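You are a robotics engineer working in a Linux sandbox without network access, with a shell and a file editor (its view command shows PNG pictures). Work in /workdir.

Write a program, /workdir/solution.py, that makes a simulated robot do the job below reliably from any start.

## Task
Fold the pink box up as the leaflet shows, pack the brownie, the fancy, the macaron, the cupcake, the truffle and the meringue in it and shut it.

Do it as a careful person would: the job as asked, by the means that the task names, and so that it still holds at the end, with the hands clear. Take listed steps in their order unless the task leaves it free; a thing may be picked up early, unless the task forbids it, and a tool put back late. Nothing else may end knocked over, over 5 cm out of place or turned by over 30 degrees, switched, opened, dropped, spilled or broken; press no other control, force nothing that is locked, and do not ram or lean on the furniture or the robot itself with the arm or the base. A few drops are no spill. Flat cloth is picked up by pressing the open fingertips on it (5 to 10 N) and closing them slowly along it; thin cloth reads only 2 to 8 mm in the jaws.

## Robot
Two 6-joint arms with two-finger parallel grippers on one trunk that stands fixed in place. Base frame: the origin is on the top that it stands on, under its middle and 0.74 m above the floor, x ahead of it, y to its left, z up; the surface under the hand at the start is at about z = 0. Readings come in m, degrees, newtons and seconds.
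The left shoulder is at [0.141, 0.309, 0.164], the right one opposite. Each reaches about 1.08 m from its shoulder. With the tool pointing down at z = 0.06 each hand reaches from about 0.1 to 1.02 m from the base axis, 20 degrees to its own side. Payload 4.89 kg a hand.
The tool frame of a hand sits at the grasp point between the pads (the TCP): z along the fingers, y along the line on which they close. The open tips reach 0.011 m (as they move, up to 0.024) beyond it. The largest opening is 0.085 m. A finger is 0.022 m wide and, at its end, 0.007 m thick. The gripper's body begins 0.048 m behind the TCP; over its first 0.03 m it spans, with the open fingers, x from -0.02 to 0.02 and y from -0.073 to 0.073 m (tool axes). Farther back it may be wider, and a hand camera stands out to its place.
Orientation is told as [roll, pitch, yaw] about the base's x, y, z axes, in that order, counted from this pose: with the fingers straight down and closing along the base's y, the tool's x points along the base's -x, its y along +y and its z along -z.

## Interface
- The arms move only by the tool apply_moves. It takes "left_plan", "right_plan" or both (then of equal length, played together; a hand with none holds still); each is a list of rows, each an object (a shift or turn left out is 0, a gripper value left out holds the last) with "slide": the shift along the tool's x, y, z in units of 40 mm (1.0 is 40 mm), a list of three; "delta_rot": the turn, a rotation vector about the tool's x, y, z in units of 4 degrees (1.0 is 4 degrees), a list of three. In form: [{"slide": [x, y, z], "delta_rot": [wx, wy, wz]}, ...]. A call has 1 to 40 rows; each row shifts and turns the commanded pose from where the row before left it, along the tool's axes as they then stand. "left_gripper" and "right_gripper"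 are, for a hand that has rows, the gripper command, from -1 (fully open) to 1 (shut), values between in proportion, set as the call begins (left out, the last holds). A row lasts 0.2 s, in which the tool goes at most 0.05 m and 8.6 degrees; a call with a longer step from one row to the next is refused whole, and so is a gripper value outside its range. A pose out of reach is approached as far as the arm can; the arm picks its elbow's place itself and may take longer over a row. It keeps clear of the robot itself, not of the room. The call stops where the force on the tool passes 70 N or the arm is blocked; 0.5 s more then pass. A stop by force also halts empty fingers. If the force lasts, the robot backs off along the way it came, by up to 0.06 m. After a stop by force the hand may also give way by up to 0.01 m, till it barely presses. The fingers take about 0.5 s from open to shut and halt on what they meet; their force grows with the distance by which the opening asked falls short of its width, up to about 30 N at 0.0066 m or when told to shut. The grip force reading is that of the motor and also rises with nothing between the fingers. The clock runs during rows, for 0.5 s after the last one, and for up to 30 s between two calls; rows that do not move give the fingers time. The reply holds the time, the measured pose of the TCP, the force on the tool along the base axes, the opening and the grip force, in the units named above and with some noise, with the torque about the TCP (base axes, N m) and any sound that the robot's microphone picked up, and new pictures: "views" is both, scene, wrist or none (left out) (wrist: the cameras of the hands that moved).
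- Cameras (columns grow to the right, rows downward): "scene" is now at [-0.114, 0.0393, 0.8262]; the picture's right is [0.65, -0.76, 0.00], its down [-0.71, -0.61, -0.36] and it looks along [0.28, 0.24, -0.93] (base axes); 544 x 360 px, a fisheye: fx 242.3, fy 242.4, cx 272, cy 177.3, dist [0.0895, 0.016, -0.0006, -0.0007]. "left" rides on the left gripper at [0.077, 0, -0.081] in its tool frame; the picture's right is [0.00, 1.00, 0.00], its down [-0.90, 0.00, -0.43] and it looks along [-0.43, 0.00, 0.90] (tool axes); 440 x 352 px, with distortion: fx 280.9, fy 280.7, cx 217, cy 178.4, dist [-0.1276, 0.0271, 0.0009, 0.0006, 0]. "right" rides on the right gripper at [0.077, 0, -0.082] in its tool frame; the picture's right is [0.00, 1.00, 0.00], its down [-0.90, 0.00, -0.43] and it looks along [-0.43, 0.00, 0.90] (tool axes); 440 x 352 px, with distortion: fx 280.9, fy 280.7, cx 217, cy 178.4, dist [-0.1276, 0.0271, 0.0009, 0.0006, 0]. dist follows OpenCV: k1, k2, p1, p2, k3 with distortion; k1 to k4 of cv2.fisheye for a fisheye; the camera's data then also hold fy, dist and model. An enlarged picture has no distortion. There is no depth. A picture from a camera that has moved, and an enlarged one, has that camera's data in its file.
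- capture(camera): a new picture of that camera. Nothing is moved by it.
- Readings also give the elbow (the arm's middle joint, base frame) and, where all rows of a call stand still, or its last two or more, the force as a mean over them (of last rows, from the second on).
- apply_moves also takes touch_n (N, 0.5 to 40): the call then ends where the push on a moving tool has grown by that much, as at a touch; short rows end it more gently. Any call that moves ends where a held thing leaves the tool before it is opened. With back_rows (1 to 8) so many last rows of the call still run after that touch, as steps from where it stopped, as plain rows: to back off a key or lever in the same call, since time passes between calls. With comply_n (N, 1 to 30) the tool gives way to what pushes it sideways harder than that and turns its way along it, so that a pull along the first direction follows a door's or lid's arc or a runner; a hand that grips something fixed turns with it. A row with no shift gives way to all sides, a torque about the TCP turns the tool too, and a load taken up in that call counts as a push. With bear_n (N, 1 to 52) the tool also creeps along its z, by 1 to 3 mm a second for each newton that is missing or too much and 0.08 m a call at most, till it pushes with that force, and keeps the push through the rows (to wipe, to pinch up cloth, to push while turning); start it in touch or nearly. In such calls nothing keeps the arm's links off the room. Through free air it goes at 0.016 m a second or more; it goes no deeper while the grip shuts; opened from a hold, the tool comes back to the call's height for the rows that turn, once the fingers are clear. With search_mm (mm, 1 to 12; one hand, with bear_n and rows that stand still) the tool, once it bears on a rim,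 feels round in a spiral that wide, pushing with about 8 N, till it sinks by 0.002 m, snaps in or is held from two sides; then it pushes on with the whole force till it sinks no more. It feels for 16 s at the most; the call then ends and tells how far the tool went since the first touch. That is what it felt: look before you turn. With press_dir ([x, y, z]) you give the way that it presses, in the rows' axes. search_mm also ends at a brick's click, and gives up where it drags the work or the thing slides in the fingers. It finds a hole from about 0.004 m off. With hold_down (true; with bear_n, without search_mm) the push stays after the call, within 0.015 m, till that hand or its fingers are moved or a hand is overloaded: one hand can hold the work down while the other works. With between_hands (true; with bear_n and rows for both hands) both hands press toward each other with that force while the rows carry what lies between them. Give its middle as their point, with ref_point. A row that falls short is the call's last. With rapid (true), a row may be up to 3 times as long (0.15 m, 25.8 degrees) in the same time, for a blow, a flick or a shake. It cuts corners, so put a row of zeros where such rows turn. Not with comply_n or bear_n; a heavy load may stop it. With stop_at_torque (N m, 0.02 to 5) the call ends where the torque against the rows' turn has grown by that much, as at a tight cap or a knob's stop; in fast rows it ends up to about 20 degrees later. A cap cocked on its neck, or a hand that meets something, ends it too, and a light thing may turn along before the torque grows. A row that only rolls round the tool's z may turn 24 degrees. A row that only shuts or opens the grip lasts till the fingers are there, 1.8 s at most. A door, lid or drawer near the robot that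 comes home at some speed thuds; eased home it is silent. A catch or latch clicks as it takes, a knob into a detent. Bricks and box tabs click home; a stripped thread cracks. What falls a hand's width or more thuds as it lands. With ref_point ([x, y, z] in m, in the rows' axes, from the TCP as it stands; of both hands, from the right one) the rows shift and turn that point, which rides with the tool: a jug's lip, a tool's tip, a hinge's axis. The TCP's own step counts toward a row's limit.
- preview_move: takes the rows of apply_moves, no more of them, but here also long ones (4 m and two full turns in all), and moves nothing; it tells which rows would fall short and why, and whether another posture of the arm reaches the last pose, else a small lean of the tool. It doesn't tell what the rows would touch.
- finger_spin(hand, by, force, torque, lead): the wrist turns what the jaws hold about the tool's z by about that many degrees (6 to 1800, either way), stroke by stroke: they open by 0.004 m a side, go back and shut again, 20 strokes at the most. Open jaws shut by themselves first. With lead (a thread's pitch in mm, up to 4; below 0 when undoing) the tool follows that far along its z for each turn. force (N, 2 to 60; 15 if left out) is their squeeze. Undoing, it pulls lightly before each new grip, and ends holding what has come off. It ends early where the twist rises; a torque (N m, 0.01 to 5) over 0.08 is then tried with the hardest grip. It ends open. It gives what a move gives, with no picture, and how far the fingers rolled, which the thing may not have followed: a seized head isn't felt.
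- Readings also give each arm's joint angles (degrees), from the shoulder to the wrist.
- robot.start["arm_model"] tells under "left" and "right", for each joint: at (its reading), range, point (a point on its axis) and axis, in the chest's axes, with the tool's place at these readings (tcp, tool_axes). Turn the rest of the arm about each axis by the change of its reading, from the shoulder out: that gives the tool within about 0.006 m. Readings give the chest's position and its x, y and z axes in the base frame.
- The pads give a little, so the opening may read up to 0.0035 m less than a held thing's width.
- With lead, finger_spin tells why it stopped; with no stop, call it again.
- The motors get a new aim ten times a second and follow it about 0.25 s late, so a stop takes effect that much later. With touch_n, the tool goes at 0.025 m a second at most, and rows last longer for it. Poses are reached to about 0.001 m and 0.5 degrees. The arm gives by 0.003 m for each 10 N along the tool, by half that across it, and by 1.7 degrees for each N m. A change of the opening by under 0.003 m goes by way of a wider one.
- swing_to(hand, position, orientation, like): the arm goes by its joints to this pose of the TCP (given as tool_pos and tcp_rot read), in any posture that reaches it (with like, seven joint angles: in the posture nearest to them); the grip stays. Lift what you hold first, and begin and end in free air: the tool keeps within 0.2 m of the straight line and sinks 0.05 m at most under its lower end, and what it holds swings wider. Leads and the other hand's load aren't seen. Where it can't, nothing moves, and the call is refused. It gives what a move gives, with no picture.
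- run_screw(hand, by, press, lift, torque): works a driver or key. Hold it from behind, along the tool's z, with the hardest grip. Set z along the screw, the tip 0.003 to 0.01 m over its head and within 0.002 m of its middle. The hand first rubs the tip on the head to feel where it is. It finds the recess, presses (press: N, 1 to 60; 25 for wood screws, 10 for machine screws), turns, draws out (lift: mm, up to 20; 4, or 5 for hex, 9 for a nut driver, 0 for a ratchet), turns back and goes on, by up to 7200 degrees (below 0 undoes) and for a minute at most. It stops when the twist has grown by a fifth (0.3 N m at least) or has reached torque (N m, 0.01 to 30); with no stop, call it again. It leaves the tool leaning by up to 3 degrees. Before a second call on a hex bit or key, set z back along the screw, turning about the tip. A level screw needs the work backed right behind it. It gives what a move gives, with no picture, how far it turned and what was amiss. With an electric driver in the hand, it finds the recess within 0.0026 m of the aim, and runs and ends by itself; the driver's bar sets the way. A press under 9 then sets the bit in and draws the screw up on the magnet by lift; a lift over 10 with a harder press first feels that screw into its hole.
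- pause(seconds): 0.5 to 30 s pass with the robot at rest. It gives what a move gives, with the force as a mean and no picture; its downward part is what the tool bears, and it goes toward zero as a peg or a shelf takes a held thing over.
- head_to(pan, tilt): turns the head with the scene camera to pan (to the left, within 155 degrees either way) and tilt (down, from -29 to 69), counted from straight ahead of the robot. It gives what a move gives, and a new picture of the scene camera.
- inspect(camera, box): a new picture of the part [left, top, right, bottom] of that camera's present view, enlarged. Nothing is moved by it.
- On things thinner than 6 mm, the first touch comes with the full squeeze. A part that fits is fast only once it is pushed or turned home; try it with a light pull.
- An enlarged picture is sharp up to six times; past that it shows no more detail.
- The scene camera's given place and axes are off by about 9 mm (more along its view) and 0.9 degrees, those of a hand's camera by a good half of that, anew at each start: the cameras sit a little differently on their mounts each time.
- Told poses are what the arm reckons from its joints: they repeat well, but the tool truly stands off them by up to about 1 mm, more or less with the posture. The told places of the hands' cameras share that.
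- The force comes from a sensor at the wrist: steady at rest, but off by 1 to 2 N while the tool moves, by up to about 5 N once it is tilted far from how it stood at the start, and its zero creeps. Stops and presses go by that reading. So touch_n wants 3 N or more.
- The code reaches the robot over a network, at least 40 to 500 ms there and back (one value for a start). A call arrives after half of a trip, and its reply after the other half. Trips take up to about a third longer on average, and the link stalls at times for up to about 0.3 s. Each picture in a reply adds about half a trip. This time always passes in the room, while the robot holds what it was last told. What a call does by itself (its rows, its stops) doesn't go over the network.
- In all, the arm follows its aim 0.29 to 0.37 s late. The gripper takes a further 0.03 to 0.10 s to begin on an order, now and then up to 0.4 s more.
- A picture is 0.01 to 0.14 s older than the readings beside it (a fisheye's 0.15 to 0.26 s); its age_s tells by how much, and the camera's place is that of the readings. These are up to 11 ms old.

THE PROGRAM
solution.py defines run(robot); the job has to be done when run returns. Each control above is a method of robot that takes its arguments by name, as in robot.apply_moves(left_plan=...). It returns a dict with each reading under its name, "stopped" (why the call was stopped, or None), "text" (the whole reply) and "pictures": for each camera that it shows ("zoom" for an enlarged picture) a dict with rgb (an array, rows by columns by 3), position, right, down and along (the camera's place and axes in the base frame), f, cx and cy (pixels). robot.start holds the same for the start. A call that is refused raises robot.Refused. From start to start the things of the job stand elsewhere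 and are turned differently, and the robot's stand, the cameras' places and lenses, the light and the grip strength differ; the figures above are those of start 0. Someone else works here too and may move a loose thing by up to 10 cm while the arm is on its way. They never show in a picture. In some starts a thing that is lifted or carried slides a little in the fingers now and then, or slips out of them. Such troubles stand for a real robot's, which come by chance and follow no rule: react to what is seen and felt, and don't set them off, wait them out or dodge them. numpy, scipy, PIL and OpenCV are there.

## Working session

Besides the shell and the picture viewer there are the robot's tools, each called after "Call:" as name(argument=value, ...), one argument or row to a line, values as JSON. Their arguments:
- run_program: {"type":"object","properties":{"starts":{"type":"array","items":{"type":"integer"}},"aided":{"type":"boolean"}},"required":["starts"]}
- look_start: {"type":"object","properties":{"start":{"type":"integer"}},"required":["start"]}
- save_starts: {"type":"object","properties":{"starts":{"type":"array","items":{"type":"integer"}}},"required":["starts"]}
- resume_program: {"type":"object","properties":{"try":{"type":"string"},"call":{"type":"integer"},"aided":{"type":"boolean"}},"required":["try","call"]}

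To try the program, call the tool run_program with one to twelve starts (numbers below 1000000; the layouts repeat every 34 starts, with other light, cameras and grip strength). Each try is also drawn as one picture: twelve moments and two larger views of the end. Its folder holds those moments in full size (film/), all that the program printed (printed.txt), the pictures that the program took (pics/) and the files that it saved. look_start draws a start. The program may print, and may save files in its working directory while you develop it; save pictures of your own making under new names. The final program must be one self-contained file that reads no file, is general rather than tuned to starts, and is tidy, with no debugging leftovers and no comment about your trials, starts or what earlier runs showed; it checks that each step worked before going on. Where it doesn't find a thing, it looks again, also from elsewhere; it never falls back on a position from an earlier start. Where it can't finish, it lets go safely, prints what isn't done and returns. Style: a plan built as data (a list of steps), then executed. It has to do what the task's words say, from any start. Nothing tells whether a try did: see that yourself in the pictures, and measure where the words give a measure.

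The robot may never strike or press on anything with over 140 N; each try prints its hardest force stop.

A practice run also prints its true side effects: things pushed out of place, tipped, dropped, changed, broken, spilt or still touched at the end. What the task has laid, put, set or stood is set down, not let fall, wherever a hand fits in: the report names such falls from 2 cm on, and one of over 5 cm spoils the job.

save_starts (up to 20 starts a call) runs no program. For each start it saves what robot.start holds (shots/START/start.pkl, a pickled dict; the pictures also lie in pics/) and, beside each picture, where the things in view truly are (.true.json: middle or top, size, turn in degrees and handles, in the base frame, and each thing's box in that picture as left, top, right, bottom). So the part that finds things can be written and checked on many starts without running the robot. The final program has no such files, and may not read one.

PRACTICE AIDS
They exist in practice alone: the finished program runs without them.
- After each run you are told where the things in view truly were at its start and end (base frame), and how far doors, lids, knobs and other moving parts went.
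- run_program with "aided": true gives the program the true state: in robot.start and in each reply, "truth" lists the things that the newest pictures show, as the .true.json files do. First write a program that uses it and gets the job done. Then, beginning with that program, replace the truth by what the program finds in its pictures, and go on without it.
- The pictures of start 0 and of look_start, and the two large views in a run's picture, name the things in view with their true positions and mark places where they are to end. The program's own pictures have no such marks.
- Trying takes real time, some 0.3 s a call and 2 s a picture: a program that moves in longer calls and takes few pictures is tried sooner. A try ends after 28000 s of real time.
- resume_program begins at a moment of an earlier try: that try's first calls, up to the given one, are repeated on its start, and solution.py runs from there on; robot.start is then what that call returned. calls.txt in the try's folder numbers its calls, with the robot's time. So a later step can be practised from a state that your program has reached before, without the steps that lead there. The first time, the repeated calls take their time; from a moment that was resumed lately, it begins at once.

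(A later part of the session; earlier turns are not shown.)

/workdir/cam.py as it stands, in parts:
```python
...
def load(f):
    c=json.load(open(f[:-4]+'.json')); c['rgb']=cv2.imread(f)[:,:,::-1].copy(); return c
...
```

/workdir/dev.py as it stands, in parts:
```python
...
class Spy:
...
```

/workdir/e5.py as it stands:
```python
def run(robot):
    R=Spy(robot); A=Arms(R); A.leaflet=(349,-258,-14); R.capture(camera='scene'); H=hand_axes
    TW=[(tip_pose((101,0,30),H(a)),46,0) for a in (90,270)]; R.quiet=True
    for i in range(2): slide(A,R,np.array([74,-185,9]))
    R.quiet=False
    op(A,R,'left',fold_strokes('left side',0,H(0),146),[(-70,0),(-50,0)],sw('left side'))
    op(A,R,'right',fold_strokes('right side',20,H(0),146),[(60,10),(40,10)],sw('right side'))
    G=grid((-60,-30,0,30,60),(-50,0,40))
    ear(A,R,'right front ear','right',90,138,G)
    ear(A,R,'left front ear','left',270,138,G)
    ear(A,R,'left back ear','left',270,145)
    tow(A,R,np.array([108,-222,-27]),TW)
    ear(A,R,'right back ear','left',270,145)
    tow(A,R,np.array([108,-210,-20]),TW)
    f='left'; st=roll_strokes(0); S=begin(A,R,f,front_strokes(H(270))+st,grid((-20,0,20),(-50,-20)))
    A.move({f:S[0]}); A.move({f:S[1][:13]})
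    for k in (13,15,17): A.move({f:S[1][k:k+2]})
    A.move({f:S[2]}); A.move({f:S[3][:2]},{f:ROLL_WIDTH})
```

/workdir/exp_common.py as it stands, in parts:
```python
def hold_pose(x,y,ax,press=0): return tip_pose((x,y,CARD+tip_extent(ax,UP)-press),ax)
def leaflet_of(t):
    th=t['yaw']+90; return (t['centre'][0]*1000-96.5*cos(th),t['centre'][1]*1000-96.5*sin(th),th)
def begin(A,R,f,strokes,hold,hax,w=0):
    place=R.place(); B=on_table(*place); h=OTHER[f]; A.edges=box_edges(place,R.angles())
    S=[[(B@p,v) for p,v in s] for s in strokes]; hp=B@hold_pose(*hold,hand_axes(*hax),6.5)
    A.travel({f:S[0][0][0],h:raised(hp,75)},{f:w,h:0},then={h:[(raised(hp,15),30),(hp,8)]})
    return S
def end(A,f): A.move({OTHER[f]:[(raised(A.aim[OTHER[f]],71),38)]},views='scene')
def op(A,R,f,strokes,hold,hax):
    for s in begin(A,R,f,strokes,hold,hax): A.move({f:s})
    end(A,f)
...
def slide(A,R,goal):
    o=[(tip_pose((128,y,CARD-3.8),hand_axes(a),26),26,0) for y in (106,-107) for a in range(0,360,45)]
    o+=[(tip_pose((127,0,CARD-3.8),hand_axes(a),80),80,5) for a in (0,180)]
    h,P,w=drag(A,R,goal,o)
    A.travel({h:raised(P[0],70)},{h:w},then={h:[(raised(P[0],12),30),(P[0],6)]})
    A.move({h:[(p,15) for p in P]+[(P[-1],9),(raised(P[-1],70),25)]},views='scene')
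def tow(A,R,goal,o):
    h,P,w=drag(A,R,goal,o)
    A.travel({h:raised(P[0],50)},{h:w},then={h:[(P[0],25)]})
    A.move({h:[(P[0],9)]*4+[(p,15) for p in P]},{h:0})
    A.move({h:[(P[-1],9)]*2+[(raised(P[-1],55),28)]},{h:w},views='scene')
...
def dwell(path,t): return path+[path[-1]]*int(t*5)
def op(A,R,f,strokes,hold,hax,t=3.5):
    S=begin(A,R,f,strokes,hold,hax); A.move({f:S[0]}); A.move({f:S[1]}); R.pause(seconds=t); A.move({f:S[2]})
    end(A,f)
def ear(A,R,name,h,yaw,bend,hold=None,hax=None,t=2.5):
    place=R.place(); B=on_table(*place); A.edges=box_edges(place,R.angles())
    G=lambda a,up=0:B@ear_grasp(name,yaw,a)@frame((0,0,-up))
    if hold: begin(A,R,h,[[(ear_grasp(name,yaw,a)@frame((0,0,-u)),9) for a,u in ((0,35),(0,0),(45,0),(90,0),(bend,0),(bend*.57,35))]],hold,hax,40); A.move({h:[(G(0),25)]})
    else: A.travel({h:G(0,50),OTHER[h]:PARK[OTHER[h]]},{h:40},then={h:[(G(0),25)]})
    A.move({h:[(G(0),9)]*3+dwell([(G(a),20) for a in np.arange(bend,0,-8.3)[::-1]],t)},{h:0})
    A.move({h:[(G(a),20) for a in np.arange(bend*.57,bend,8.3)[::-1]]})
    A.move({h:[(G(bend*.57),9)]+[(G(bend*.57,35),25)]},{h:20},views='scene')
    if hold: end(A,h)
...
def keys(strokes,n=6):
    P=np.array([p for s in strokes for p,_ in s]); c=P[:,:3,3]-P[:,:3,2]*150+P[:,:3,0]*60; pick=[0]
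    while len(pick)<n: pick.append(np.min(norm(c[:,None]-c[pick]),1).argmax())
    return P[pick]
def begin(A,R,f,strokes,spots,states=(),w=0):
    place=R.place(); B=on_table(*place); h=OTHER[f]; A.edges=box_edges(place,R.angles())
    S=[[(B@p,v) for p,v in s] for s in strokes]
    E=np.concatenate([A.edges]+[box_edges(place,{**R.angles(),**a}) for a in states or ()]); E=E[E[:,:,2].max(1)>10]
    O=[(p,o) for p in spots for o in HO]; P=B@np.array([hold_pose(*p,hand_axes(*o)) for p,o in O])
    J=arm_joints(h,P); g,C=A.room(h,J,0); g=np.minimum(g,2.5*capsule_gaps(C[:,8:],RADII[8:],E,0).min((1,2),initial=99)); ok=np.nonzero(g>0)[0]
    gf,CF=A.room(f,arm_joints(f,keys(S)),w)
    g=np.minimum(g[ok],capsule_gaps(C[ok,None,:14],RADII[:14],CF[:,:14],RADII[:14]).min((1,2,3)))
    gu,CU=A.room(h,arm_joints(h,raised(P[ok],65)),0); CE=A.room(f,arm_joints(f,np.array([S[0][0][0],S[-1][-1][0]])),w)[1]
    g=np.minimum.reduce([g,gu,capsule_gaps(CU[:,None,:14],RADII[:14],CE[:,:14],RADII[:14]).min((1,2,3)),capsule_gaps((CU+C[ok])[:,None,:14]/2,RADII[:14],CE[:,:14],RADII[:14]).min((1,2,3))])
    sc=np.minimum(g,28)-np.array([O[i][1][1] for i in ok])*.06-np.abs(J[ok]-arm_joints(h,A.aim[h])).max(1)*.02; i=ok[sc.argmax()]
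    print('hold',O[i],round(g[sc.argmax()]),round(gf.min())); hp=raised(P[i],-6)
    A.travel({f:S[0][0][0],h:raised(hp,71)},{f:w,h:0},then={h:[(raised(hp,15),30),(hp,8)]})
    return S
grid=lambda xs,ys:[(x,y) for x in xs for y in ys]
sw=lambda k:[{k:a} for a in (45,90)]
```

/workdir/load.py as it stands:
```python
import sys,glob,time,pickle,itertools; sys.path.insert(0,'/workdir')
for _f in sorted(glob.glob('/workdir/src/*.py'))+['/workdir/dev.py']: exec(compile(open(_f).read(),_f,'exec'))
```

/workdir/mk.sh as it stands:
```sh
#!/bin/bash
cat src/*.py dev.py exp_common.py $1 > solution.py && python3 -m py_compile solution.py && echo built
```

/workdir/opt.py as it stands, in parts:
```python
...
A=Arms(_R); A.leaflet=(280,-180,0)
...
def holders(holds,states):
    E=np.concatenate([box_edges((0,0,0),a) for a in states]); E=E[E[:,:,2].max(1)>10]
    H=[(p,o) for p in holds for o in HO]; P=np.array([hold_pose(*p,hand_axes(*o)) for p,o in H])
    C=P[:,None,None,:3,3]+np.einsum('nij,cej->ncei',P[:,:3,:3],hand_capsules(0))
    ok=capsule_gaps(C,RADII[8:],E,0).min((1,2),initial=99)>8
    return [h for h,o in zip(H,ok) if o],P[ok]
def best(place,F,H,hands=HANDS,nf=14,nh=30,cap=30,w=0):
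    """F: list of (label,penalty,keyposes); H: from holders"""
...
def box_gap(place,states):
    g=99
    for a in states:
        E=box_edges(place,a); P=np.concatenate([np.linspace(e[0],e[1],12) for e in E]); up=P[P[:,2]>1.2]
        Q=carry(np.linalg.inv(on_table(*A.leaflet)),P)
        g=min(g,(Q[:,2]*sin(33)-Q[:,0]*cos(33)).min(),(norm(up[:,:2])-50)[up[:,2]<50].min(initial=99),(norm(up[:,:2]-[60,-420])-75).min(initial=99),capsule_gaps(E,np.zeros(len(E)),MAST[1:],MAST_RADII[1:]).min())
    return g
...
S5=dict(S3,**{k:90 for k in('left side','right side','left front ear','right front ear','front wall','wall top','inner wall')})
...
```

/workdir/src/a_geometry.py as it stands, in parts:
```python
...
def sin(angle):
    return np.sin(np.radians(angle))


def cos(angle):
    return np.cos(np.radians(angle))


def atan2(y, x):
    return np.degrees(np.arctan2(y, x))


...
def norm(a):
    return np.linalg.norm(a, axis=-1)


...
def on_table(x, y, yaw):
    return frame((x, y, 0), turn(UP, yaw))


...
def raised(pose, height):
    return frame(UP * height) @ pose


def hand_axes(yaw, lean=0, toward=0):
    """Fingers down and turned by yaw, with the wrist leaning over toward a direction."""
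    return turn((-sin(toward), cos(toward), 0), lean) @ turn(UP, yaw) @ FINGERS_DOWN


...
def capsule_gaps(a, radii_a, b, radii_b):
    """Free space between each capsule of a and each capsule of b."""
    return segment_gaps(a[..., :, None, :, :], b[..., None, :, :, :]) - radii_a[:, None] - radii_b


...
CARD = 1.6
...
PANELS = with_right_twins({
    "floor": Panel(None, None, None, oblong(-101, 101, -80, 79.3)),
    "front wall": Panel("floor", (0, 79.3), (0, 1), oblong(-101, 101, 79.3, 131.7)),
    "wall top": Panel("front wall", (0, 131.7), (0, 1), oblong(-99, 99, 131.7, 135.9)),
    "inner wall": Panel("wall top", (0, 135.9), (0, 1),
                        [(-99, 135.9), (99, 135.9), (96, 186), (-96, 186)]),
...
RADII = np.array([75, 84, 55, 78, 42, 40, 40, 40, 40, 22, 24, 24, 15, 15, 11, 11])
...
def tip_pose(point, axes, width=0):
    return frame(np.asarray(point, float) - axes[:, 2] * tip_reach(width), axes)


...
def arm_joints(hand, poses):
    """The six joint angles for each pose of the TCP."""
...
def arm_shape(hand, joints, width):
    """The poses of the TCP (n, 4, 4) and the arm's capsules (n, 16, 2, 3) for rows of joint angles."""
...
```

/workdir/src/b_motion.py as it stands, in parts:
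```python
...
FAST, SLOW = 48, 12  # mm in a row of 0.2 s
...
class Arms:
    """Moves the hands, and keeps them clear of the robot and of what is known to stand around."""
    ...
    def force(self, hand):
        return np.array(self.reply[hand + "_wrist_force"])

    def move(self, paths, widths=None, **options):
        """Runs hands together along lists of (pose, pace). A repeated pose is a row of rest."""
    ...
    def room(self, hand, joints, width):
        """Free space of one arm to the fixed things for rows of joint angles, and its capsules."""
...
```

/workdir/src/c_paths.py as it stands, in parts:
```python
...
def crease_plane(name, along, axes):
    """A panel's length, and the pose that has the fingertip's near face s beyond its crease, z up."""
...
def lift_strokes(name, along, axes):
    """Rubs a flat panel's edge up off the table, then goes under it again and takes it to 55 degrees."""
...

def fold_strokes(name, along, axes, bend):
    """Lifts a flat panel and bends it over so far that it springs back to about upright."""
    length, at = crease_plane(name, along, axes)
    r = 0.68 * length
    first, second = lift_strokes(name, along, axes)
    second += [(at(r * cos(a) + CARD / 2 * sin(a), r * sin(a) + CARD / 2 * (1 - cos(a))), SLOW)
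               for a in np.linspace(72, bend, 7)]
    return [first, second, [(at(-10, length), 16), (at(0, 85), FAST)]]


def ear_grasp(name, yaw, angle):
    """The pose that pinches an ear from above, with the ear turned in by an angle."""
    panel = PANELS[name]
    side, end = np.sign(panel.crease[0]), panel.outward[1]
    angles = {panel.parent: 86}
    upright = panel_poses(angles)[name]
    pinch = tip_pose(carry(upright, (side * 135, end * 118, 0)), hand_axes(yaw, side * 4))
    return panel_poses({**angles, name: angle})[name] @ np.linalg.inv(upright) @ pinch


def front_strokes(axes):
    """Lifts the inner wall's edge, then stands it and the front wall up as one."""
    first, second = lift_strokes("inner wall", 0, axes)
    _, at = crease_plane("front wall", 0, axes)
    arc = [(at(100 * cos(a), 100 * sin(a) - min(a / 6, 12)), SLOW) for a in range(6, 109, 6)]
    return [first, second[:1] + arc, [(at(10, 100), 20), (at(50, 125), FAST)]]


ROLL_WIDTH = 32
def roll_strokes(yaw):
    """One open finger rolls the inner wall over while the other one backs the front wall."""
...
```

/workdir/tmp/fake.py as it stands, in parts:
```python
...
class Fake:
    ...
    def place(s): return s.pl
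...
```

```bash
cd /workdir; sed -i 's/\[60,-420\])-75)/[60,-420])-97)/' opt.py; cat > tmp/sc.py <<'E'
import sys; sys.path.insert(0,'/workdir')
from opt import *
def fo(name,alongs):
    a0=atan2(*PANELS[name].outward[::-1])
    return [((al,int(a0+y)%360),abs(al)*.02,keys(fold_strokes(name,al,hand_axes(a0+y),168),5)) for al in alongs for y in (0,180)]
T={'left lid wing':(fo('left lid wing',(0,-20,20)),holders(grid((-70,-35,0),(-245,-224,-200)),[S5])),
   'right lid wing':(fo('right lid wing',(0,-20,20)),holders(grid((70,35,0),(-245,-224,-200)),[dict(S5,**{'left lid wing':92})])),
   'lid flap':(fo('lid flap',(0,-30,30)),holders(grid((-30,0,30),(-150,-185)),[dict(S5,**{'left lid wing':92,'right lid wing':92})]))}
k=int(sys.argv[1]); out=[]
for i,pl in enumerate(itertools.product(range(60,241,30),range(-250,-39,30),range(-120,31,15))):
    if i%2!=k: continue
    g=box_gap(pl,[S5])
    if g<12: continue
    r={}
    for n,(F,H) in T.items():
        gb=box_gap(pl,sw(S5,n))
        r[n]=(best(pl,F,H,nh=20),gb) if gb>8 else ((-99,),gb)
    out.append((pl,g,r))
pickle.dump(out,open(f'/workdir/tmp/sc{k}.pkl','wb'))
E
(OMP_NUM_THREADS=1 nohup python3 tmp/sc.py 0 >tmp/sc0.log 2>&1 &); (OMP_NUM_THREADS=1 nohup python3 tmp/sc.py 1 >tmp/sc1.log 2>&1 &)
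python3 - <<'E'
s=open('src/c_paths.py').read()
a=s.index("def fold_strokes"); b=s.index("def ear_grasp")
s=s[:a]+'''def fold_strokes(name, along, axes, bend):
    """Lifts a flat panel and bends it over so far that it springs back to about upright."""
    length, at = crease_plane(name, along, axes)
    first, second = lift_strokes(name, along, axes)
    for a, r in np.linspace((72, 0.68 * length), (bend, 0.85 * length), 8):
        second.append((at(r * cos(a) + CARD / 2 * sin(a), r * sin(a) + CARD / 2 * (1 - cos(a))), SLOW))
    return [first, second, [(at(-25, 0.8 * length), 16), (at(-5, length + 25), 24)]]


'''+s[b:]
s=s.replace("angles = {panel.parent: 86}","angles = {panel.parent: 88}").replace("(side * 135, end * 118, 0)), hand_axes(yaw, side * 4))","(side * 138, end * 121, 0)), hand_axes(yaw, side * 2))")
open('src/c_paths.py','w').write(s)
s=open('exp_common.py').read()
s=s.replace("hp=raised(P[i],-6)","hp=raised(P[i],-9)").replace("raised(hp,71)","raised(hp,74)").replace("[(raised(hp,15),30),(hp,8)]})\n    return S\ngrid","[(raised(hp,17),30),(hp,9)]})\n    return S\ngrid").replace(",71),38)",",74),38)")
s=s.replace("t=2.5):","t=3.2):").replace("((0,35),(0,0),","((-15,35),(-15,0),").replace("G(0,50)","G(-15,35)").replace("G(0)","G(-15)").replace("np.arange(bend,0,-8.3)","np.arange(bend,-15,-8.3)")
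open('exp_common.py','w').write(s)
s=open('e5.py').read().replace(",146)",",162)").replace(",138,G",",149,G").replace(",145)",",155)").replace("[74,-185,9]","[74,-180,9]")
s=s[:s.index("    A.move({f:S[0]}); A.move({f:S[1][:13]})")]+'''    A.move({f:S[0]}); A.move({f:S[1]}); A.move({f:S[2]+S[3][:2]},{f:ROLL_WIDTH}); A.move({f:S[3][2:6]})
    for s in S[3][6:]+S[4]:
        A.move({f:[s]})
        if norm(A.force(f))>25: return
    end(A,f); A.move({f:[(A.aim[f],9)]*3},{f:14}); A.move({f:[(A.aim[f],9)]*3},{f:0},views='both')
'''
open('e5.py','w').write(s)
E
./mk.sh e5.py
```

```text
built
```

Call:
run_program(
  starts=[3],
  aided=true,
)

```text
start 3: the program ran to its end; ended at 175 s after 52 calls; force stops 0; side effects: cake box is still touched; cake box front is still touched; cake box roll is still touched; cake box inner is still touched; picture: runs/033_start3/film.png
truly, at the start (base frame, m): pink box middle [0.152, -0.25, 0.001], turned 178.0 degrees; brownie middle [0.348, 0.095, 0.011], turned -62.0 degrees; pink box inside top [0.152, -0.251, 0.002], turned 178.0 degrees; fancy middle [0.019, 0.157, 0.012], turned -146.0 degrees; macaron middle [0.381, 0.004, 0.012], turned 34.0 degrees; cupcake middle [0.42, 0.401, 0.018], turned -161.0 degrees; meringue middle [0.462, 0.159, 0.016], turned -152.0 degrees; leaflet middle [0.443, -0.281, 0.133], turned -104.0 degrees; plug middle [0.25, 0.34, 0.014], turned -168.0 degrees; pink box left front ear middle [0.283, -0.149, 0.001], turned to -0.0 degrees (shut 90.0, open 0.0); pink box left side middle [0.279, -0.255, 0.001], turned to 0.0 degrees (shut 90.0, open 0.0)
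truly, at the end (base frame, m): pink box middle [0.109, -0.21, 0.001], turned 160.0 degrees; pink box inside top [0.109, -0.211, 0.002], turned 160.0 degrees; fancy middle [0.019, 0.157, 0.012], turned -146.0 degrees; macaron middle [0.381, 0.004, 0.012], turned 34.0 degrees; cupcake middle [0.42, 0.401, 0.018], turned -161.0 degrees; truffle middle [0.148, 0.302, 0.013], turned -97.0 degrees; meringue middle [0.462, 0.159, 0.016], turned -152.0 degrees; pink box inner wall middle [0.129, -0.158, 0.067], turned to 46.1 degrees (shut 90.0, open 0.0); pink box wall top middle [0.137, -0.135, 0.055], turned to 24.9 degrees (shut 90.0, open 0.0); pink box front wall middle [0.137, -0.134, 0.027], turned to 87.9 degrees (shut 90.0, open 0.0); pink box right back ear middle [0.01, -0.259, 0.029], turned to 84.0 degrees (shut 90.0, open 0.0); pink box back wall middle [0.072, -0.309, 0.001], turned to 0.3 degrees (shut 90.0, open 0.0); pink box right side middle [0.012, -0.174, 0.027], turned to 85.4 degrees (shut 90.0, open 0.0); pink box left front ear middle [0.205, -0.163, 0.029], turned to 89.4 degrees (shut 90.0, open 0.0); pink box left back ear middle [0.151, -0.314, 0.029], turned to 79.1 degrees (shut 90.0, open 0.0); pink box left side middle [0.206, -0.246, 0.027], turned to 85.7 degrees (shut 90.0, open 0.0)
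truly, parts that move: pink box left front ear turns from 90 (shut) to 0 (open) degrees: -0 at the start, -61.1 to 149.3 on the way, 89.4 at the end; pink box left side turns from 90 (shut) to 0 (open) degrees: 0 at the start, 0 to 158.2 on the way, 85.7 at the end; pink box front wall turns from 90 (shut) to 0 (open) degrees: 0 at the start, 0 to 90.5 on the way, 87.9 at the end; pink box wall top turns from 90 (shut) to 0 (open) degrees: -0 at the start, -0 to 24.9 on the way, 24.9 at the end; pink box inner wall turns from 90 (shut) to 0 (open) degrees: -0 at the start, -0 to 46.1 on the way, 46.1 at the end; pink box left back ear turns from 90 (shut) to 0 (open) degrees: -0 at the start, -29.9 to 145.5 on the way, 79.1 at the end; pink box back wall turns from 90 (shut) to 0 (open) degrees: -0 at the start, -0.1 to 0.3 on the way, 0.3 at the end; pink box right front ear turns from 90 (shut) to 0 (open) degrees: 0 at the start, -63.4 to 148.8 on the way, 89.4 at the end
=84
93 L8 o2 F[-3,-1,-2] R o0 F[2,-1,22] B[ 77. -182. 9.] t0 lfe=85 rs=86 ls=87 rfe=84
94 L3 o20 F[0,-1,-1] R o0 F[2,-1,22] B[ 77. -182. 9.] t0 ls=87 rfe=84 lbe=-30
96 L o20 F[0,0,-1] R2 o0 F[0,0,-1] B[ 76. -183. 9.] t0 ls=87 rfe=84 lbe=-30
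99 L15 o40 F[0,-1,0] R15 o0 F[0,0,0] B[ 76. -183. 9.] t0 lbe=-30 ls=87 rfe=84
108 L40 o2 F[0,-1,-1] R o0 F[0,0,0] B[ 89. -168. 0.] t0 lbe=146 ls=89 rfe=84
111 L9 o2 F[0,-1,0] R o0 F[0,0,0] B[ 88. -167. 0.] t0 lbe=79 ls=88 rfe=84
112 L3 o20 F[1,0,-1] R o0 F[0,0,0] B[ 88. -167. 0.] t0 lbe=79 ls=88 lfe=84 rbe=-32 rs=86
drag left 19 [ 189.  -167.    54.2]
116 L12 o46 F[0,-1,0] R o0 F[0,0,0] B[ 88. -167. 0.] t0 ls=88 lfe=84 lbe=79 rfe=84 rs=86
119 L13 o2 F[0,-1,-1] R o0 F[0,0,-1] B[ 107. -222. -27.] t0 ls=90 lfe=84 lbe=79 rfe=84 rs=86
121 L4 o46 F[0,-1,-1] R o0 F[0,0,0] B[ 107. -222. -27.] t0 ls=90 lbe=79 rfe=84 rs=86
124 L10 o40 F[0,-1,-1] R10 o0 F[0,0,0] B[ 107. -222. -27.] t0 rbe=-32 rs=86 lbe=79 rfe=84 ls=90
133 L40 o2 F[0,-1,0] R o0 F[0,0,0] B[ 102. -214. -22.] t0 rbe=150 rs=90 rfe=84 lbe=79 ls=90
136 L9 o2 F[0,-1,0] R o0 F[0,0,0] B[ 103. -212. -23.] t0 rbe=84 rs=89 lbe=79 rfe=84 ls=90
138 L3 o20 F[0,-1,0] R o0 F[0,0,0] B[ 103. -212. -23.] t0 rs=89 rfe=84
drag left 19 [ 196.  -251.5   54.2]
141 L14 o46 F[0,-1,0] R o0 F[0,0,0] B[ 103. -212. -23.] t0 rfe=84 rs=89
144 L9 o2 F[-1,-1,-1] R o0 F[0,0,0] B[ 109. -210. -20.] t0 rfe=84 rs=89
146 L4 o46 F[0,-1,-1] R o0 F[0,0,0] B[ 109. -210. -20.] t0 ls=90 lbe=79 rfe=84 rbe=84 rs=89
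hold ((-20, -50), (0, 30, 150)) 6 49
152 L26 o0 F[0,-1,-1] R26 o0 F[-2,-7,29] B[ 109. -210. -20.] t0 rbe=84 rs=89 lbe=79 rfe=84 ls=90
158 L24 o0 F[0,-1,0] R o0 F[-3,-8,29] B[ 109. -211. -20.] t0 iw=12 rbe=84 rs=89 lbe=79 rfe=84 ls=90
163 L21 o0 F[1,1,1] R o0 F[-2,-8,29] B[ 109. -211. -20.] t0 iw=32 wt=16 rbe=84 fw=90 rs=86 rfe=90 lbe=79 ls=87
167 L19 o32 F[0,-1,0] R o0 F[-2,-6,29] B[ 109. -210. -20.] t0 rbe=84 iw=13 rs=86 wt=3 lbe=79 fw=44 rfe=84 ls=87
170 L11 o32 F[1,1,0] R o0 F[-1,-6,29] B[ 109. -210. -20.] t0 iw=26 wt=12 rbe=84 fw=90 rs=85 rfe=91 lbe=79 ls=86
171 L1 o32 F[0,0,4] R o0 F[-2,-6,29] B[ 109. -210. -20.] t0 iw=35 wt=17 rbe=84 fw=90 rs=85 rfe=91 lbe=79 ls=86
172 L1 o33 F[0,-2,3] R o0 F[-2,-6,28] B[ 109. -210. -20.] t0 wt=22 iw=45 fw=90 rbe=84 rs=85 rfe=91 lbe=79 ls=86
173 L1 o34 F[0,5,18] R o0 F[-1,-6,28] B[ 109. -210. -20.] t0 wt=22 iw=44 fw=90 rbe=84 rs=85 rfe=91 lbe=79 ls=86
175 L2 o40 F[-3,5,30] R o0 F[-3,-1,26] B[ 109. -210. -20.] t0 iw=46 wt=25 fw=88 rbe=84 rs=85 rfe=89 lbe=79 ls=86
```

```bash
cd /workdir; head -16 runs/033_start3/printed.txt | cut -c1-120 | sed 's/ t0//' | tail -13; ls runs/033_start3; python3 -c "
import cv2; i=cv2.imread('runs/033_start3/film.png'); print(i.shape); h=i.shape[0]; cv2.imwrite('tmp/m.png',i[int(h*.58):])"
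```

```text
17 L19 o0 F[-1,-1,0] R19 o0 F[2,-4,25] B[ 77. -184. 10.]
23 L24 o0 F[0,-1,1] R o0 F[-2,-4,23] B[ 76. -184. 10.] ls=15
27 L18 o0 F[13,6,11] R o0 F[-3,-4,23] B[ 75. -184. 10.] ls=151 lfe=-24
31 L o0 F[5,-1,3] R o0 F[-3,-3,24] B[ 75. -184. 10.] ls=158 lfe=-61
33 L4 o0 F[0,-1,0] R o0 F[-4,-3,24] B[ 75. -184. 10.] ls=90 lfe=-30
34 L o0 F[0,-1,0] R2 o0 F[0,0,0] B[ 75. -184. 10.] ls=90 lfe=-30
hold ((40, 10), (225, 15, 30)) 28 18
39 L21 o0 F[-2,4,18] R21 o0 F[0,0,0] B[ 76. -184. 10.] ls=90 lfe=-30
45 L o0 F[4,2,17] R24 o0 F[0,0,0] B[ 78. -184. 9.] rs=14 ls=90 lfe=-30
49 L o0 F[5,1,17] R18 o0 F[-15,-4,12] B[ 79. -184. 9.] rs=153 ls=90 rfe=-32 lfe=-30 rbe=-32
53 L o0 F[4,2,17] R o0 F[-4,0,4] B[ 79. -185. 9.] rs=159 ls=90 rfe=-63 rbe=-63 lfe=-30
55 L o0 F[5,2,17] R4 o0 F[0,0,0] B[ 79. -185. 9.] ls=90 rs=90 rfe=-32 lfe=-30 rbe=-32
56 L2 o0 F[1,-1,-2] R o0 F[0,0,0] B[ 77. -184. 9.] ls=89 rfe=-32 lfe=-30
calls.txt
film
film.png
pics
printed.txt
solution.py
(1000, 1280, 3)
```

View /workdir/tmp/m.png

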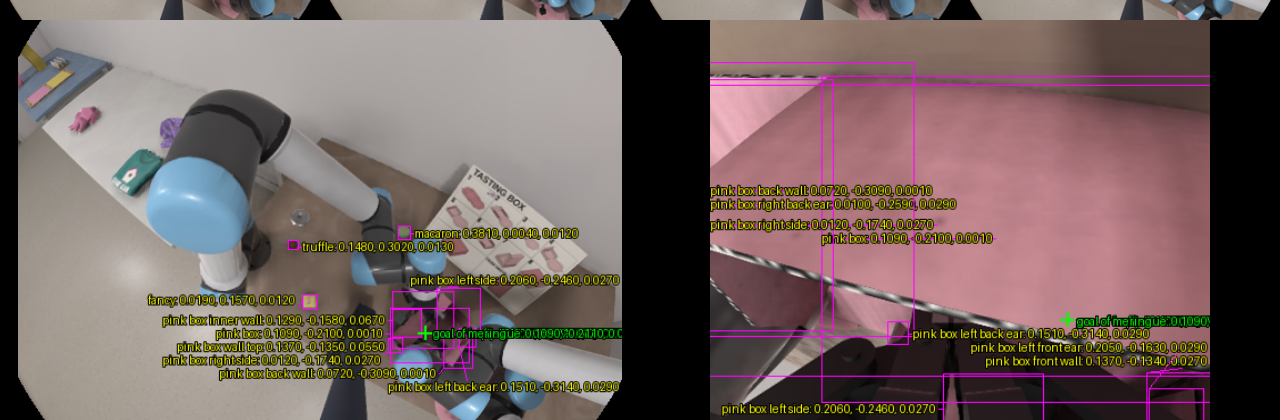

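```bash
cd /workdir
cat tmp/sc?.log; cat > tmp/chk.py <<'E'
from fake import *
D=sum([pickle.load(open(f'sc{k}.pkl','rb')) for k in (0,1)],[]); print(len(D))
fmt=lambda r:(int(r[0][1]),r[0][2][0],r[0][3]) if len(r[0])>1 else None
D.sort(key=lambda d:-min(v[0][0] for v in d[2].values()))
for pl,g,r in D[:8]: print(pl,round(g),[fmt(v) for v in r.values()])
for n in D[0][2]:
    print(n,[(pl,r[n][0][2][0]) for pl,g,r in D if r[n][0][0]>24][:40])
B=on_table(108,-210,-20); A=Arms(Fake((0,0,0)))
for hp in ((-20,-50,hand_axes(0,30,150)),(-20,-20,hand_axes(0,45,180))):
  CH=arm_shape('right',arm_joints('right',B@hold_pose(*hp)),0)[1]
  for s in front_strokes(hand_axes(270))[1:]+roll_strokes(0)+roll_strokes(180):
    P=B@np.array([p for p,_ in s]); g,C=A.room('left',arm_joints('left',P),30); print(round(g.min()),capsule_gaps(C,RADII,CH,RADII).min((1,2)).round()[-9:])
E
cd tmp; python3 chk.py
```

```text
74
(60, -190, -90) 32 [(12, 'r', (-20, 180)), (0, 'r', (-20, 180)), (38, 'r', (0, 90))]
(60, -130, -75) 16 [(-10, 'l', (20, 0)), (14, 'r', (0, 180)), (31, 'r', (30, 90))]
(90, -190, -90) 32 [(-23, 'l', (20, 0)), (5, 'r', (-20, 180)), (38, 'r', (30, 90))]
(60, -190, -30) 21 [None, None, None]
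(60, -190, 0) 42 [None, None, None]
(60, -160, -75) 38 [None, (28, 'r', (-20, 180)), (38, 'r', (-30, 90))]
(60, -160, 15) 13 [(-38, 'l', (20, 0)), None, None]
(90, -190, -120) 17 [(30, 'r', (0, 0)), None, (14, 'r', (30, 270))]
left lid wing [((90, -190, -120), 'r'), ((60, -190, -105), 'r'), ((90, -190, -105), 'r'), ((90, -160, -120), 'r'), ((120, -130, -105), 'r')]
right lid wing [((60, -160, -75), 'r'), ((90, -130, -60), 'r'), ((120, -160, -75), 'r'), ((120, -130, -60), 'r'), ((90, -160, -60), 'r'), ((120, -190, -75), 'r'), ((120, -160, -60), 'r'), ((150, -190, -75), 'r')]
lid flap [((60, -190, -90), 'r'), ((60, -130, -75), 'r'), ((90, -190, -90), 'r'), ((60, -160, -75), 'r'), ((90, -160, -75), 'r'), ((120, -190, -90), 'r'), ((120, -160, -75), 'r'), ((150, -220, -105), 'r'), ((150, -190, -90), 'r'), ((150, -160, -105), 'r'), ((150, -130, -90), 'r'), ((180, -190, -90), 'r'), ((180, -130, -90), 'r'), ((60, -190, -75), 'r'), ((60, -160, -60), 'r'), ((90, -190, -105), 'r'), ((90, -190, -75), 'r'), ((120, -190, -105), 'r'), ((120, -160, -90), 'r'), ((150, -190, -105), 'r'), ((150, -160, -90), 'r'), ((150, -130, -75), 'r'), ((150, -100, -90), 'r'), ((180, -160, -90), 'r'), ((180, -100, -90), 'r')]
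33 [84. 78. 73. 67. 58. 49. 40. 32. 23.]
74 [58. 86.]
38 [151. 145. 103.  74.  58.  46.  41.  40.  38.]
52 [37. 21.  4.  6.]
65 [151. 145. 103.  74.  58.  46.  41.  40.  38.]
63 [37. 21.  8. 12.]
33 [88. 79. 69. 59. 49. 39. 30. 21. 13.]
74 [48. 86.]
38 [153. 148. 109.  85.  73.  64.  59.  56.  53.]
52 [51. 48. 33. 28.]
65 [153. 148. 109.  85.  73.  64.  59.  56.  53.]
63 [51. 48. 34. 34.]
```

```bash
cd /workdir && cat > tmp/sc.py <<'E'
import sys; sys.path.insert(0,'/workdir')
from opt import *
def fo(name,alongs):
    a0=atan2(*PANELS[name].outward[::-1])
    return [((al,int(a0+y)%360),0,keys(fold_strokes(name,al,hand_axes(a0+y),168),5)) for al in alongs for y in (0,180)]
T={'left lid wing':(fo('left lid wing',(24,)),holders(grid((-70,-35,0),(-200,-185)),[S5]),itertools.product(range(90,181,15),range(-205,-99,15),range(-130,-89,8))),
   'right lid wing':(fo('right lid wing',(24,)),holders(grid((70,35,0),(-200,-185)),[S5]),itertools.product(range(90,181,15),range(-205,-99,15),range(-84,-43,8))),
   'lid flap':(fo('lid flap',(0,)),holders(grid((-15,0,15),(-150,-175)),[dict(S5,**{'left lid wing':92,'right lid wing':92})]),itertools.product(range(105,181,15),range(-190,-99,15),range(-122,-60,8)))}
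k=int(sys.argv[1]); out=[]
for n,(F,H,G) in T.items():
    for i,pl in enumerate(G):
        if i%2!=k: continue
        gb=box_gap(pl,sw(S5,n))
        if gb>8: out.append((n,pl,gb,best(pl,F,H,nh=20)))
pickle.dump(out,open(f'/workdir/tmp/sc{k}.pkl','wb'))
E
(OMP_NUM_THREADS=1 nohup python3 tmp/sc.py 0 >tmp/sc0.log 2>&1 &); (OMP_NUM_THREADS=1 nohup python3 tmp/sc.py 1 >tmp/sc1.log 2>&1 &)
python3 - <<'E'
s=open('src/c_paths.py').read()
s=s.replace("angles = {panel.parent: 88}","angles = {panel.parent: 90}").replace("(side * 138, end * 121, 0)), hand_axes(yaw, side * 2))","(side * 139, end * 125, 0)), hand_axes(yaw))")
open('src/c_paths.py','w').write(s)
s=open('exp_common.py').read()
s=s.replace("-15,35","-25,35").replace("(-15,0)","(-25,0)").replace("G(-15)","G(-25)").replace("np.arange(bend,-15,-8.3)","np.arange(bend,-25,-8.3)").replace("bend*.57","bend*.6").replace("hax,40)","hax,50)").replace("{h:40}","{h:50}")
open('exp_common.py','w').write(s)
E
cat > e5.py <<'E'
def run(robot):
    import time; print('T0',time.time()%1e4)
    R=Spy(robot); A=Arms(R); A.leaflet=leaflet_of(R.T['leaflet']); H=hand_axes
    TW=[(tip_pose((101,0,30),H(a)),46,0) for a in (90,270)]; R.quiet=True
    for i in range(2): slide(A,R,np.array([74,-180,9]))
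    R.quiet=False
    op(A,R,'left',fold_strokes('left side',0,H(0),168),[(-70,0),(-50,0)],sw('left side'),4)
    op(A,R,'right',fold_strokes('right side',20,H(0),168),[(60,10),(40,10)],sw('right side'),4)
    G=grid((-60,-30,0,30,60),(-50,0,40))
    ear(A,R,'right front ear','right',90,156,G,t=4)
    ear(A,R,'left front ear','left',270,156,G,t=4)
    ear(A,R,'left back ear','left',270,155,t=2)
    tow(A,R,np.array([108,-222,-27]),TW)
    ear(A,R,'right back ear','left',270,150,t=2)
    tow(A,R,np.array([108,-210,-20]),TW)
    f='left'; st=roll_strokes(0); S=begin(A,R,f,front_strokes(H(270))+[st[0],st[1][:2]],grid((-20,0,20),(-50,-20))); B=on_table(*R.place())
    A.move({f:S[0]}); A.move({f:S[1]}); A.move({f:S[2]+S[3][:2]},{f:ROLL_WIDTH}); A.move({f:S[3][2:8]})
    for s in S[3][8:]+[(B@p,v) for p,v in st[1]]:
        A.move({f:[s]})
        if norm(A.force(f))>15: return
    end(A,f); A.move({f:[(A.aim[f],9)]*3},{f:14}); A.move({f:[(A.aim[f],9)]*3},{f:0},views='both')
E
cat > tmp/chk.py <<'E'
from fake import *
G=grid((-60,-30,0,30,60),(-50,0,40))
for pl,n,h,y in (((77,-184,9),'right front ear','right',90),((77,-184,9),'left front ear','left',270),((77,-184,9),'left back ear','left',270),((108,-222,-27),'right back ear','left',270)):
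    A=Arms(Fake(pl)); A.leaflet=(280,-180,0); J=arm_joints(h,on_table(*pl)@np.array([ear_grasp(n,y,a) for a in (-25,20,65,110,156)])); print(n,J[:,5],A.room(h,J,0)[0],A.room(h,J[:1],50)[0])
E
cd tmp; python3 chk.py; cd ..; ./mk.sh e5.py
```

```text
right front ear [-36.1   2.8  41.6  83.1 131.7] [21.2 -3.7 21.4 45.8 34.8] [12.9]
left front ear [-46.4   2.9  51.8  97.9 141.9] [52.4 37.9 27.2 50.4 80.2] [47.7]
left back ear [  10.9  -31.3  -74.5 -119.9 -168.6] [45.  38.7 49.1 70.1 17.7] [45.]
right back ear [-53.6 -11.1  31.   74.2 120.6] [42.7 49.7 51.8 70.9 51.7] [42.7]
built
```

```bash
cd /workdir && sed -i 's/\[74,-180,9\]/[76,-184,9]/' e5.py && ./mk.sh e5.py
```

```text
built
```

Call:
run_program(
  starts=[3,0],
  aided=true,
)

```text
start 3: the program crashed; ended at 43 s after 12 calls; force stops 1, the hardest at 70 N; side effects: cake box is still touched; picture: runs/034_start3/film.png
truly, at the start (base frame, m): pink box middle [0.152, -0.25, 0.001], turned 178.0 degrees; brownie middle [0.348, 0.095, 0.011], turned -62.0 degrees; pink box inside top [0.152, -0.251, 0.002], turned 178.0 degrees; fancy middle [0.019, 0.157, 0.012], turned -146.0 degrees; macaron middle [0.381, 0.004, 0.012], turned 34.0 degrees; cupcake middle [0.42, 0.401, 0.018], turned -161.0 degrees; meringue middle [0.462, 0.159, 0.016], turned -152.0 degrees; leaflet middle [0.443, -0.281, 0.133], turned -104.0 degrees; plug middle [0.25, 0.34, 0.014], turned -168.0 degrees; pink box left front ear middle [0.283, -0.149, 0.001], turned to -0.0 degrees (shut 90.0, open 0.0); pink box left side middle [0.279, -0.255, 0.001], turned to 0.0 degrees (shut 90.0, open 0.0)
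truly, at the end (base frame, m): pink box middle [0.078, -0.188, 0.001], turned -171.0 degrees; brownie middle [0.348, 0.095, 0.011], turned -62.0 degrees; pink box inside top [0.078, -0.189, 0.002], turned -171.0 degrees; fancy middle [0.019, 0.157, 0.012], turned -146.0 degrees; macaron middle [0.381, 0.004, 0.012], turned 34.0 degrees; cupcake middle [0.42, 0.401, 0.018], turned -161.0 degrees; meringue middle [0.462, 0.159, 0.016], turned -152.0 degrees; pink box left side middle [0.176, -0.172, 0.027], turned to 93.2 degrees (shut 90.0, open 0.0); pink box right side middle [-0.047, -0.208, 0.001], turned to 0.1 degrees (shut 90.0, open 0.0); pink box right front ear middle [-0.064, -0.103, 0.001], turned to 0.0 degrees (shut 90.0, open 0.0); pink box left front ear middle [0.179, -0.071, 0.028], turned to -40.6 degrees (shut 90.0, open 0.0); pink box front wall middle [0.061, -0.084, 0.001], turned to 0.0 degrees (shut 90.0, open 0.0); pink box back wall middle [0.095, -0.292, 0.001], turned to 0.0 degrees (shut 90.0, open 0.0); pink box right back ear middle [-0.03, -0.312, 0.001], turned to 0.1 degrees (shut 90.0, open 0.0); pink box wall top middle [0.057, -0.056, 0.001], turned to -0.0 degrees (shut 90.0, open 0.0); pink box inner wall middle [0.052, -0.028, 0.001], turned to -0.0 degrees (shut 90.0, open 0.0)
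truly, parts that move: pink box left front ear turns from 90 (shut) to 0 (open) degrees: -0 at the start, -76.6 to -0 on the way, -40.6 at the end; pink box left side turns from 90 (shut) to 0 (open) degrees: 0 at the start, 0 to 163 on the way, 93.2 at the end; pink box front wall turns from 90 (shut) to 0 (open) degrees: 0 at the start, 0 to 0 on the way, 0 at the end; pink box wall top turns from 90 (shut) to 0 (open) degrees: -0 at the start, -0 to -0 on the way, -0 at the end; pink box inner wall turns from 90 (shut) to 0 (open) degrees: -0 at the start, -0 to -0 on the way, -0 at the end; pink box left back ear turns from 90 (shut) to 0 (open) degrees: 0 at the start, 0 to 0 on the way, 0 at the end; pink box back wall turns from 90 (shut) to 0 (open) degrees: -0 at the start, -0.1 to 0.2 on the way, 0 at the end; pink box right front ear turns from 90 (shut) to 0 (open) degrees: 0 at the start, 0 to 0 on the way, 0 at the end
T0 2943.2193636894226
drag right 19 [ 283.6 -148.5   21.8]
drag right 20 [193.6 -73.4  21.8]
hold ((-70, 0), (45, 30, 150)) 30 90
17 L19 o0 F[0,-1,0] R19 o0 F[1,-5,23] B[ 79. -188. 9.] t0
23 L24 o0 F[0,0,0] R o0 F[-4,-3,22] B[ 78. -188. 9.] t0 ls=15
27 L18 o0 F[16,5,17] R o0 F[-4,-4,22] B[ 78. -188. 9.] t0 ls=154 lfe=-33
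32 L o0 F[6,0,6] R o0 F[-4,-3,22] B[ 78. -188. 9.] t0 ls=163 lfe=-77
33 L5 o0 F[0,-2,-1] R o0 F[-4,-3,22] B[ 78. -188. 9.] t0 ls=93 lfe=-41
34 L o0 F[0,0,0] R2 o0 F[0,0,0] B[ 78. -188. 9.] t0 ls=93 lfe=-41
hold ((60, 10), (180, 15, 300)) 30 14
41 L26 o0 F[-3,4,17] R26 o0 F[1,-1,0] B[ 78. -188. 9.] t0 ls=93 lfe=-41
  !! ['stops so far: 1, the hardest at 70 N', 'stopped in row 8 (right hand): the force on the tool passed its limit at 70 N (the readings are from after the stop); the commanded pose is now the me']
43 L o0 F[0,0,2] R24 o0 F[0,0,0] B[ 78. -188. 9.] t0 ls=93 lfe=-41
Traceback (most recent call last):
  File "solution.py", line 557, in run
    op(A,R,'right',fold_strokes('right side',20,H(0),168),[(60,10),(40,10)],sw('right side'),4)
    ~~^^^^^^^^^^^^^^^^^^^^^^^^^^^^^^^^^^^^^^^^^^^^^^^^^^^^^^^^^^^^^^^^^^^^^^^^^^^^^^^^^^^^^^^^^
  File "solution.py", line 518, in op
    S=begin(A,R,f,strokes,hold,hax); A.move({f:S[0]}); A.move({f:S[1]}); R.pause(seconds=t); A.move({f:S[2]})
                                     ~~~~~~^^^^^^^^^^
  File "solution.py", line 300, in move
    raise Trouble(f"a move was cut short: {self.reply['stopped'] or 'out of reach'}")
<run_path>.Trouble: a move was cut short: stopped in row 8 (right hand): the force on the tool passed its limit at 70 N (the readings are from after the stop); the commanded pose is now the measured one

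start 0: the program crashed; ended at 74 s after 19 calls; force stops 0; side effects: cake box is still touched; cake box right front ear is still touched; picture: runs/034_start0/film.png
truly, at the start (base frame, m): pink box middle [0.028, -0.153, 0.001], turned 171.0 degrees; brownie middle [0.132, 0.234, 0.011], turned 96.0 degrees; pink box inside top [0.028, -0.154, 0.002], turned 171.0 degrees; fancy middle [0.0, 0.118, 0.012], turned 76.0 degrees; macaron middle [-0.007, 0.282, 0.012], turned 158.0 degrees; cupcake middle [0.516, 0.293, 0.018], turned 25.0 degrees; truffle middle [0.435, 0.336, 0.013], turned -91.0 degrees; meringue middle [0.117, 0.109, 0.016], turned 134.0 degrees; leaflet middle [0.391, -0.153, 0.133], turned -83.0 degrees; pink box left front ear middle [0.169, -0.067, 0.001], turned to -0.0 degrees (shut 90.0, open 0.0)
truly, at the end (base frame, m): pink box middle [0.068, -0.176, 0.001], turned -175.0 degrees; brownie middle [0.132, 0.234, 0.011], turned 96.0 degrees; pink box inside top [0.068, -0.178, 0.002], turned -175.0 degrees; fancy middle [0.0, 0.118, 0.012], turned 76.0 degrees; macaron middle [-0.007, 0.282, 0.012], turned 158.0 degrees; cupcake middle [0.516, 0.293, 0.018], turned 25.0 degrees; truffle middle [0.435, 0.336, 0.013], turned -91.0 degrees; meringue middle [0.117, 0.109, 0.016], turned 134.0 degrees; pink box right front ear middle [-0.045, -0.079, 0.028], turned to -8.2 degrees (shut 90.0, open 0.0); pink box left side middle [0.167, -0.169, 0.027], turned to 93.8 degrees (shut 90.0, open 0.0); pink box wall top middle [0.057, -0.043, 0.002], turned to -0.0 degrees (shut 90.0, open 0.0); pink box front wall middle [0.059, -0.071, 0.002], turned to -0.0 degrees (shut 90.0, open 0.0); pink box inner wall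 middle [0.055, -0.015, 0.002], turned to -0.0 degrees (shut 90.0, open 0.0); pink box right side middle [-0.032, -0.184, 0.028], turned to 92.2 degrees (shut 90.0, open 0.0); pink box left front ear middle [0.178, -0.068, 0.029], turned to -41.0 degrees (shut 90.0, open 0.0); pink box lid middle [0.084, -0.383, 0.001], turned to -0.1 degrees (shut 90.0, open 0.0)
truly, parts that move: pink box left front ear turns from 90 (shut) to 0 (open) degrees: -0 at the start, -76.2 to -0 on the way, -41 at the end; pink box left side turns from 90 (shut) to 0 (open) degrees: -0 at the start, -0 to 162.8 on the way, 93.8 at the end; pink box front wall turns from 90 (shut) to 0 (open) degrees: 0 at the start, 0 to 0 on the way, -0 at the end; pink box inner wall turns from 90 (shut) to 0 (open) degrees: -0 at the start, -0 to -0 on the way, -0 at the end; pink box left back ear turns from 90 (shut) to 0 (open) degrees: -0 at the start, -77.7 to -0 on the way, -42.1 at the end; pink box back wall turns from 90 (shut) to 0 (open) degrees: -0 at the start, -0.1 to 0.4 on the way, 0.4 at the end; pink box right side turns from 90 (shut) to 0 (open) degrees: -0 at the start, -0 to 163.2 on the way, 92.2 at the end; pink box wall top turns from 90 (shut) to 0 (open) degrees: -0 at the start, -0 to -0 on the way, -0 at the end
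T0 2943.1348638534546
drag right 19 [171.  -68.3  21.8]
drag right 20 [182.2 -60.6  21.8]
hold ((-70, 0), (45, 30, 180)) 33 52
18 L21 o0 F[0,0,0] R21 o0 F[2,-4,23] B[ 66. -176. 5.] t0
23 L24 o0 F[-1,0,0] R o0 F[-4,-2,22] B[ 64. -175. 5.] t0 ls=15
28 L18 o0 F[13,6,19] R o0 F[-4,-2,21] B[ 64. -175. 4.] t0 ls=154 lbe=-34 lfe=-34
33 L o0 F[6,0,7] R o0 F[-4,-2,21] B[ 64. -175. 4.] t0 ls=163 lbe=-78 lfe=-76
35 L5 o0 F[-1,0,0] R o0 F[-4,-2,22] B[ 64. -175. 4.] t0 ls=94 lbe=-42 lfe=-41
36 L o0 F[0,0,0] R2 o0 F[0,1,-1] B[ 65. -175. 4.] t0 ls=94 lfe=-41
hold ((40, 10), (180, 30, 60)) 30 25
44 L33 o0 F[-2,3,17] R33 o0 F[0,1,0] B[ 65. -175. 4.] t0 ls=94 lfe=-41
50 L o0 F[4,-1,15] R24 o0 F[0,1,1] B[ 68. -176. 4.] t0 rs=14 ls=94 lfe=-41
55 L o0 F[6,0,16] R18 o0 F[-17,-4,18] B[ 69. -176. 4.] t0 rs=156 ls=94 rfe=-42 lfe=-41 rbe=-41
60 L o0 F[5,0,15] R o0 F[-6,0,7] B[ 69. -176. 4.] t0 rs=163 ls=94 rfe=-77 rbe=-79 lfe=-41
62 L o0 F[5,0,15] R5 o0 F[0,0,1] B[ 69. -176. 4.] t0 ls=94 rs=94 rfe=-42 lfe=-41 rbe=-43
63 L2 o0 F[0,-1,2] R o0 F[1,0,0] B[ 68. -175. 4.] t0 ls=94 lfe=-41
hold ((30, -50), (180, 30, 30)) 44 -6
69 L18 o0 F[-3,4,20] R18 o50 F[0,0,0] B[ 68. -175. 4.] t0 ls=94 lfe=-41
  !! ["right hand out of reach, approached as far as the arm can: row 2 (row 2: the arm would meet the robot's body; short by 0.009 m and 0.0 degrees)"]
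70 L o0 F[-3,4,20] R2 o50 F[0,1,0] B[ 68. -175. 4.] t0 ls=94 lfe=-41
  !! ["right hand out of reach, approached as far as the arm can: row 6 (row 6: the arm would meet the robot's body; short by 0.005 m and 7.0 degrees)"]
74 L o0 F[-2,2,20] R40 o2 F[0,-1,0] B[ 68. -176. 5.] t0 ls=94 lfe=-41
Traceback (most recent call last):
  File "solution.py", line 559, in run
    ear(A,R,'right front ear','right',90,156,G,t=4)
    ~~~^^^^^^^^^^^^^^^^^^^^^^^^^^^^^^^^^^^^^^^^^^^^
  File "solution.py", line 525, in ear
    A.move({h:[(G(-25),9)]*3+dwell([(G(a),20) for a in np.arange(bend,-25,-8.3)[::-1]],t)},{h:0})
    ~~~~~~^^^^^^^^^^^^^^^^^^^^^^^^^^^^^^^^^^^^^^^^^^^^^^^^^^^^^^^^^^^^^^^^^^^^^^^^^^^^^^^^^^^^^^^
  File "solution.py", line 300, in move
    raise Trouble(f"a move was cut short: {self.reply['stopped'] or 'out of reach'}")
<run_path>.Trouble: a move was cut short: out of reach
```

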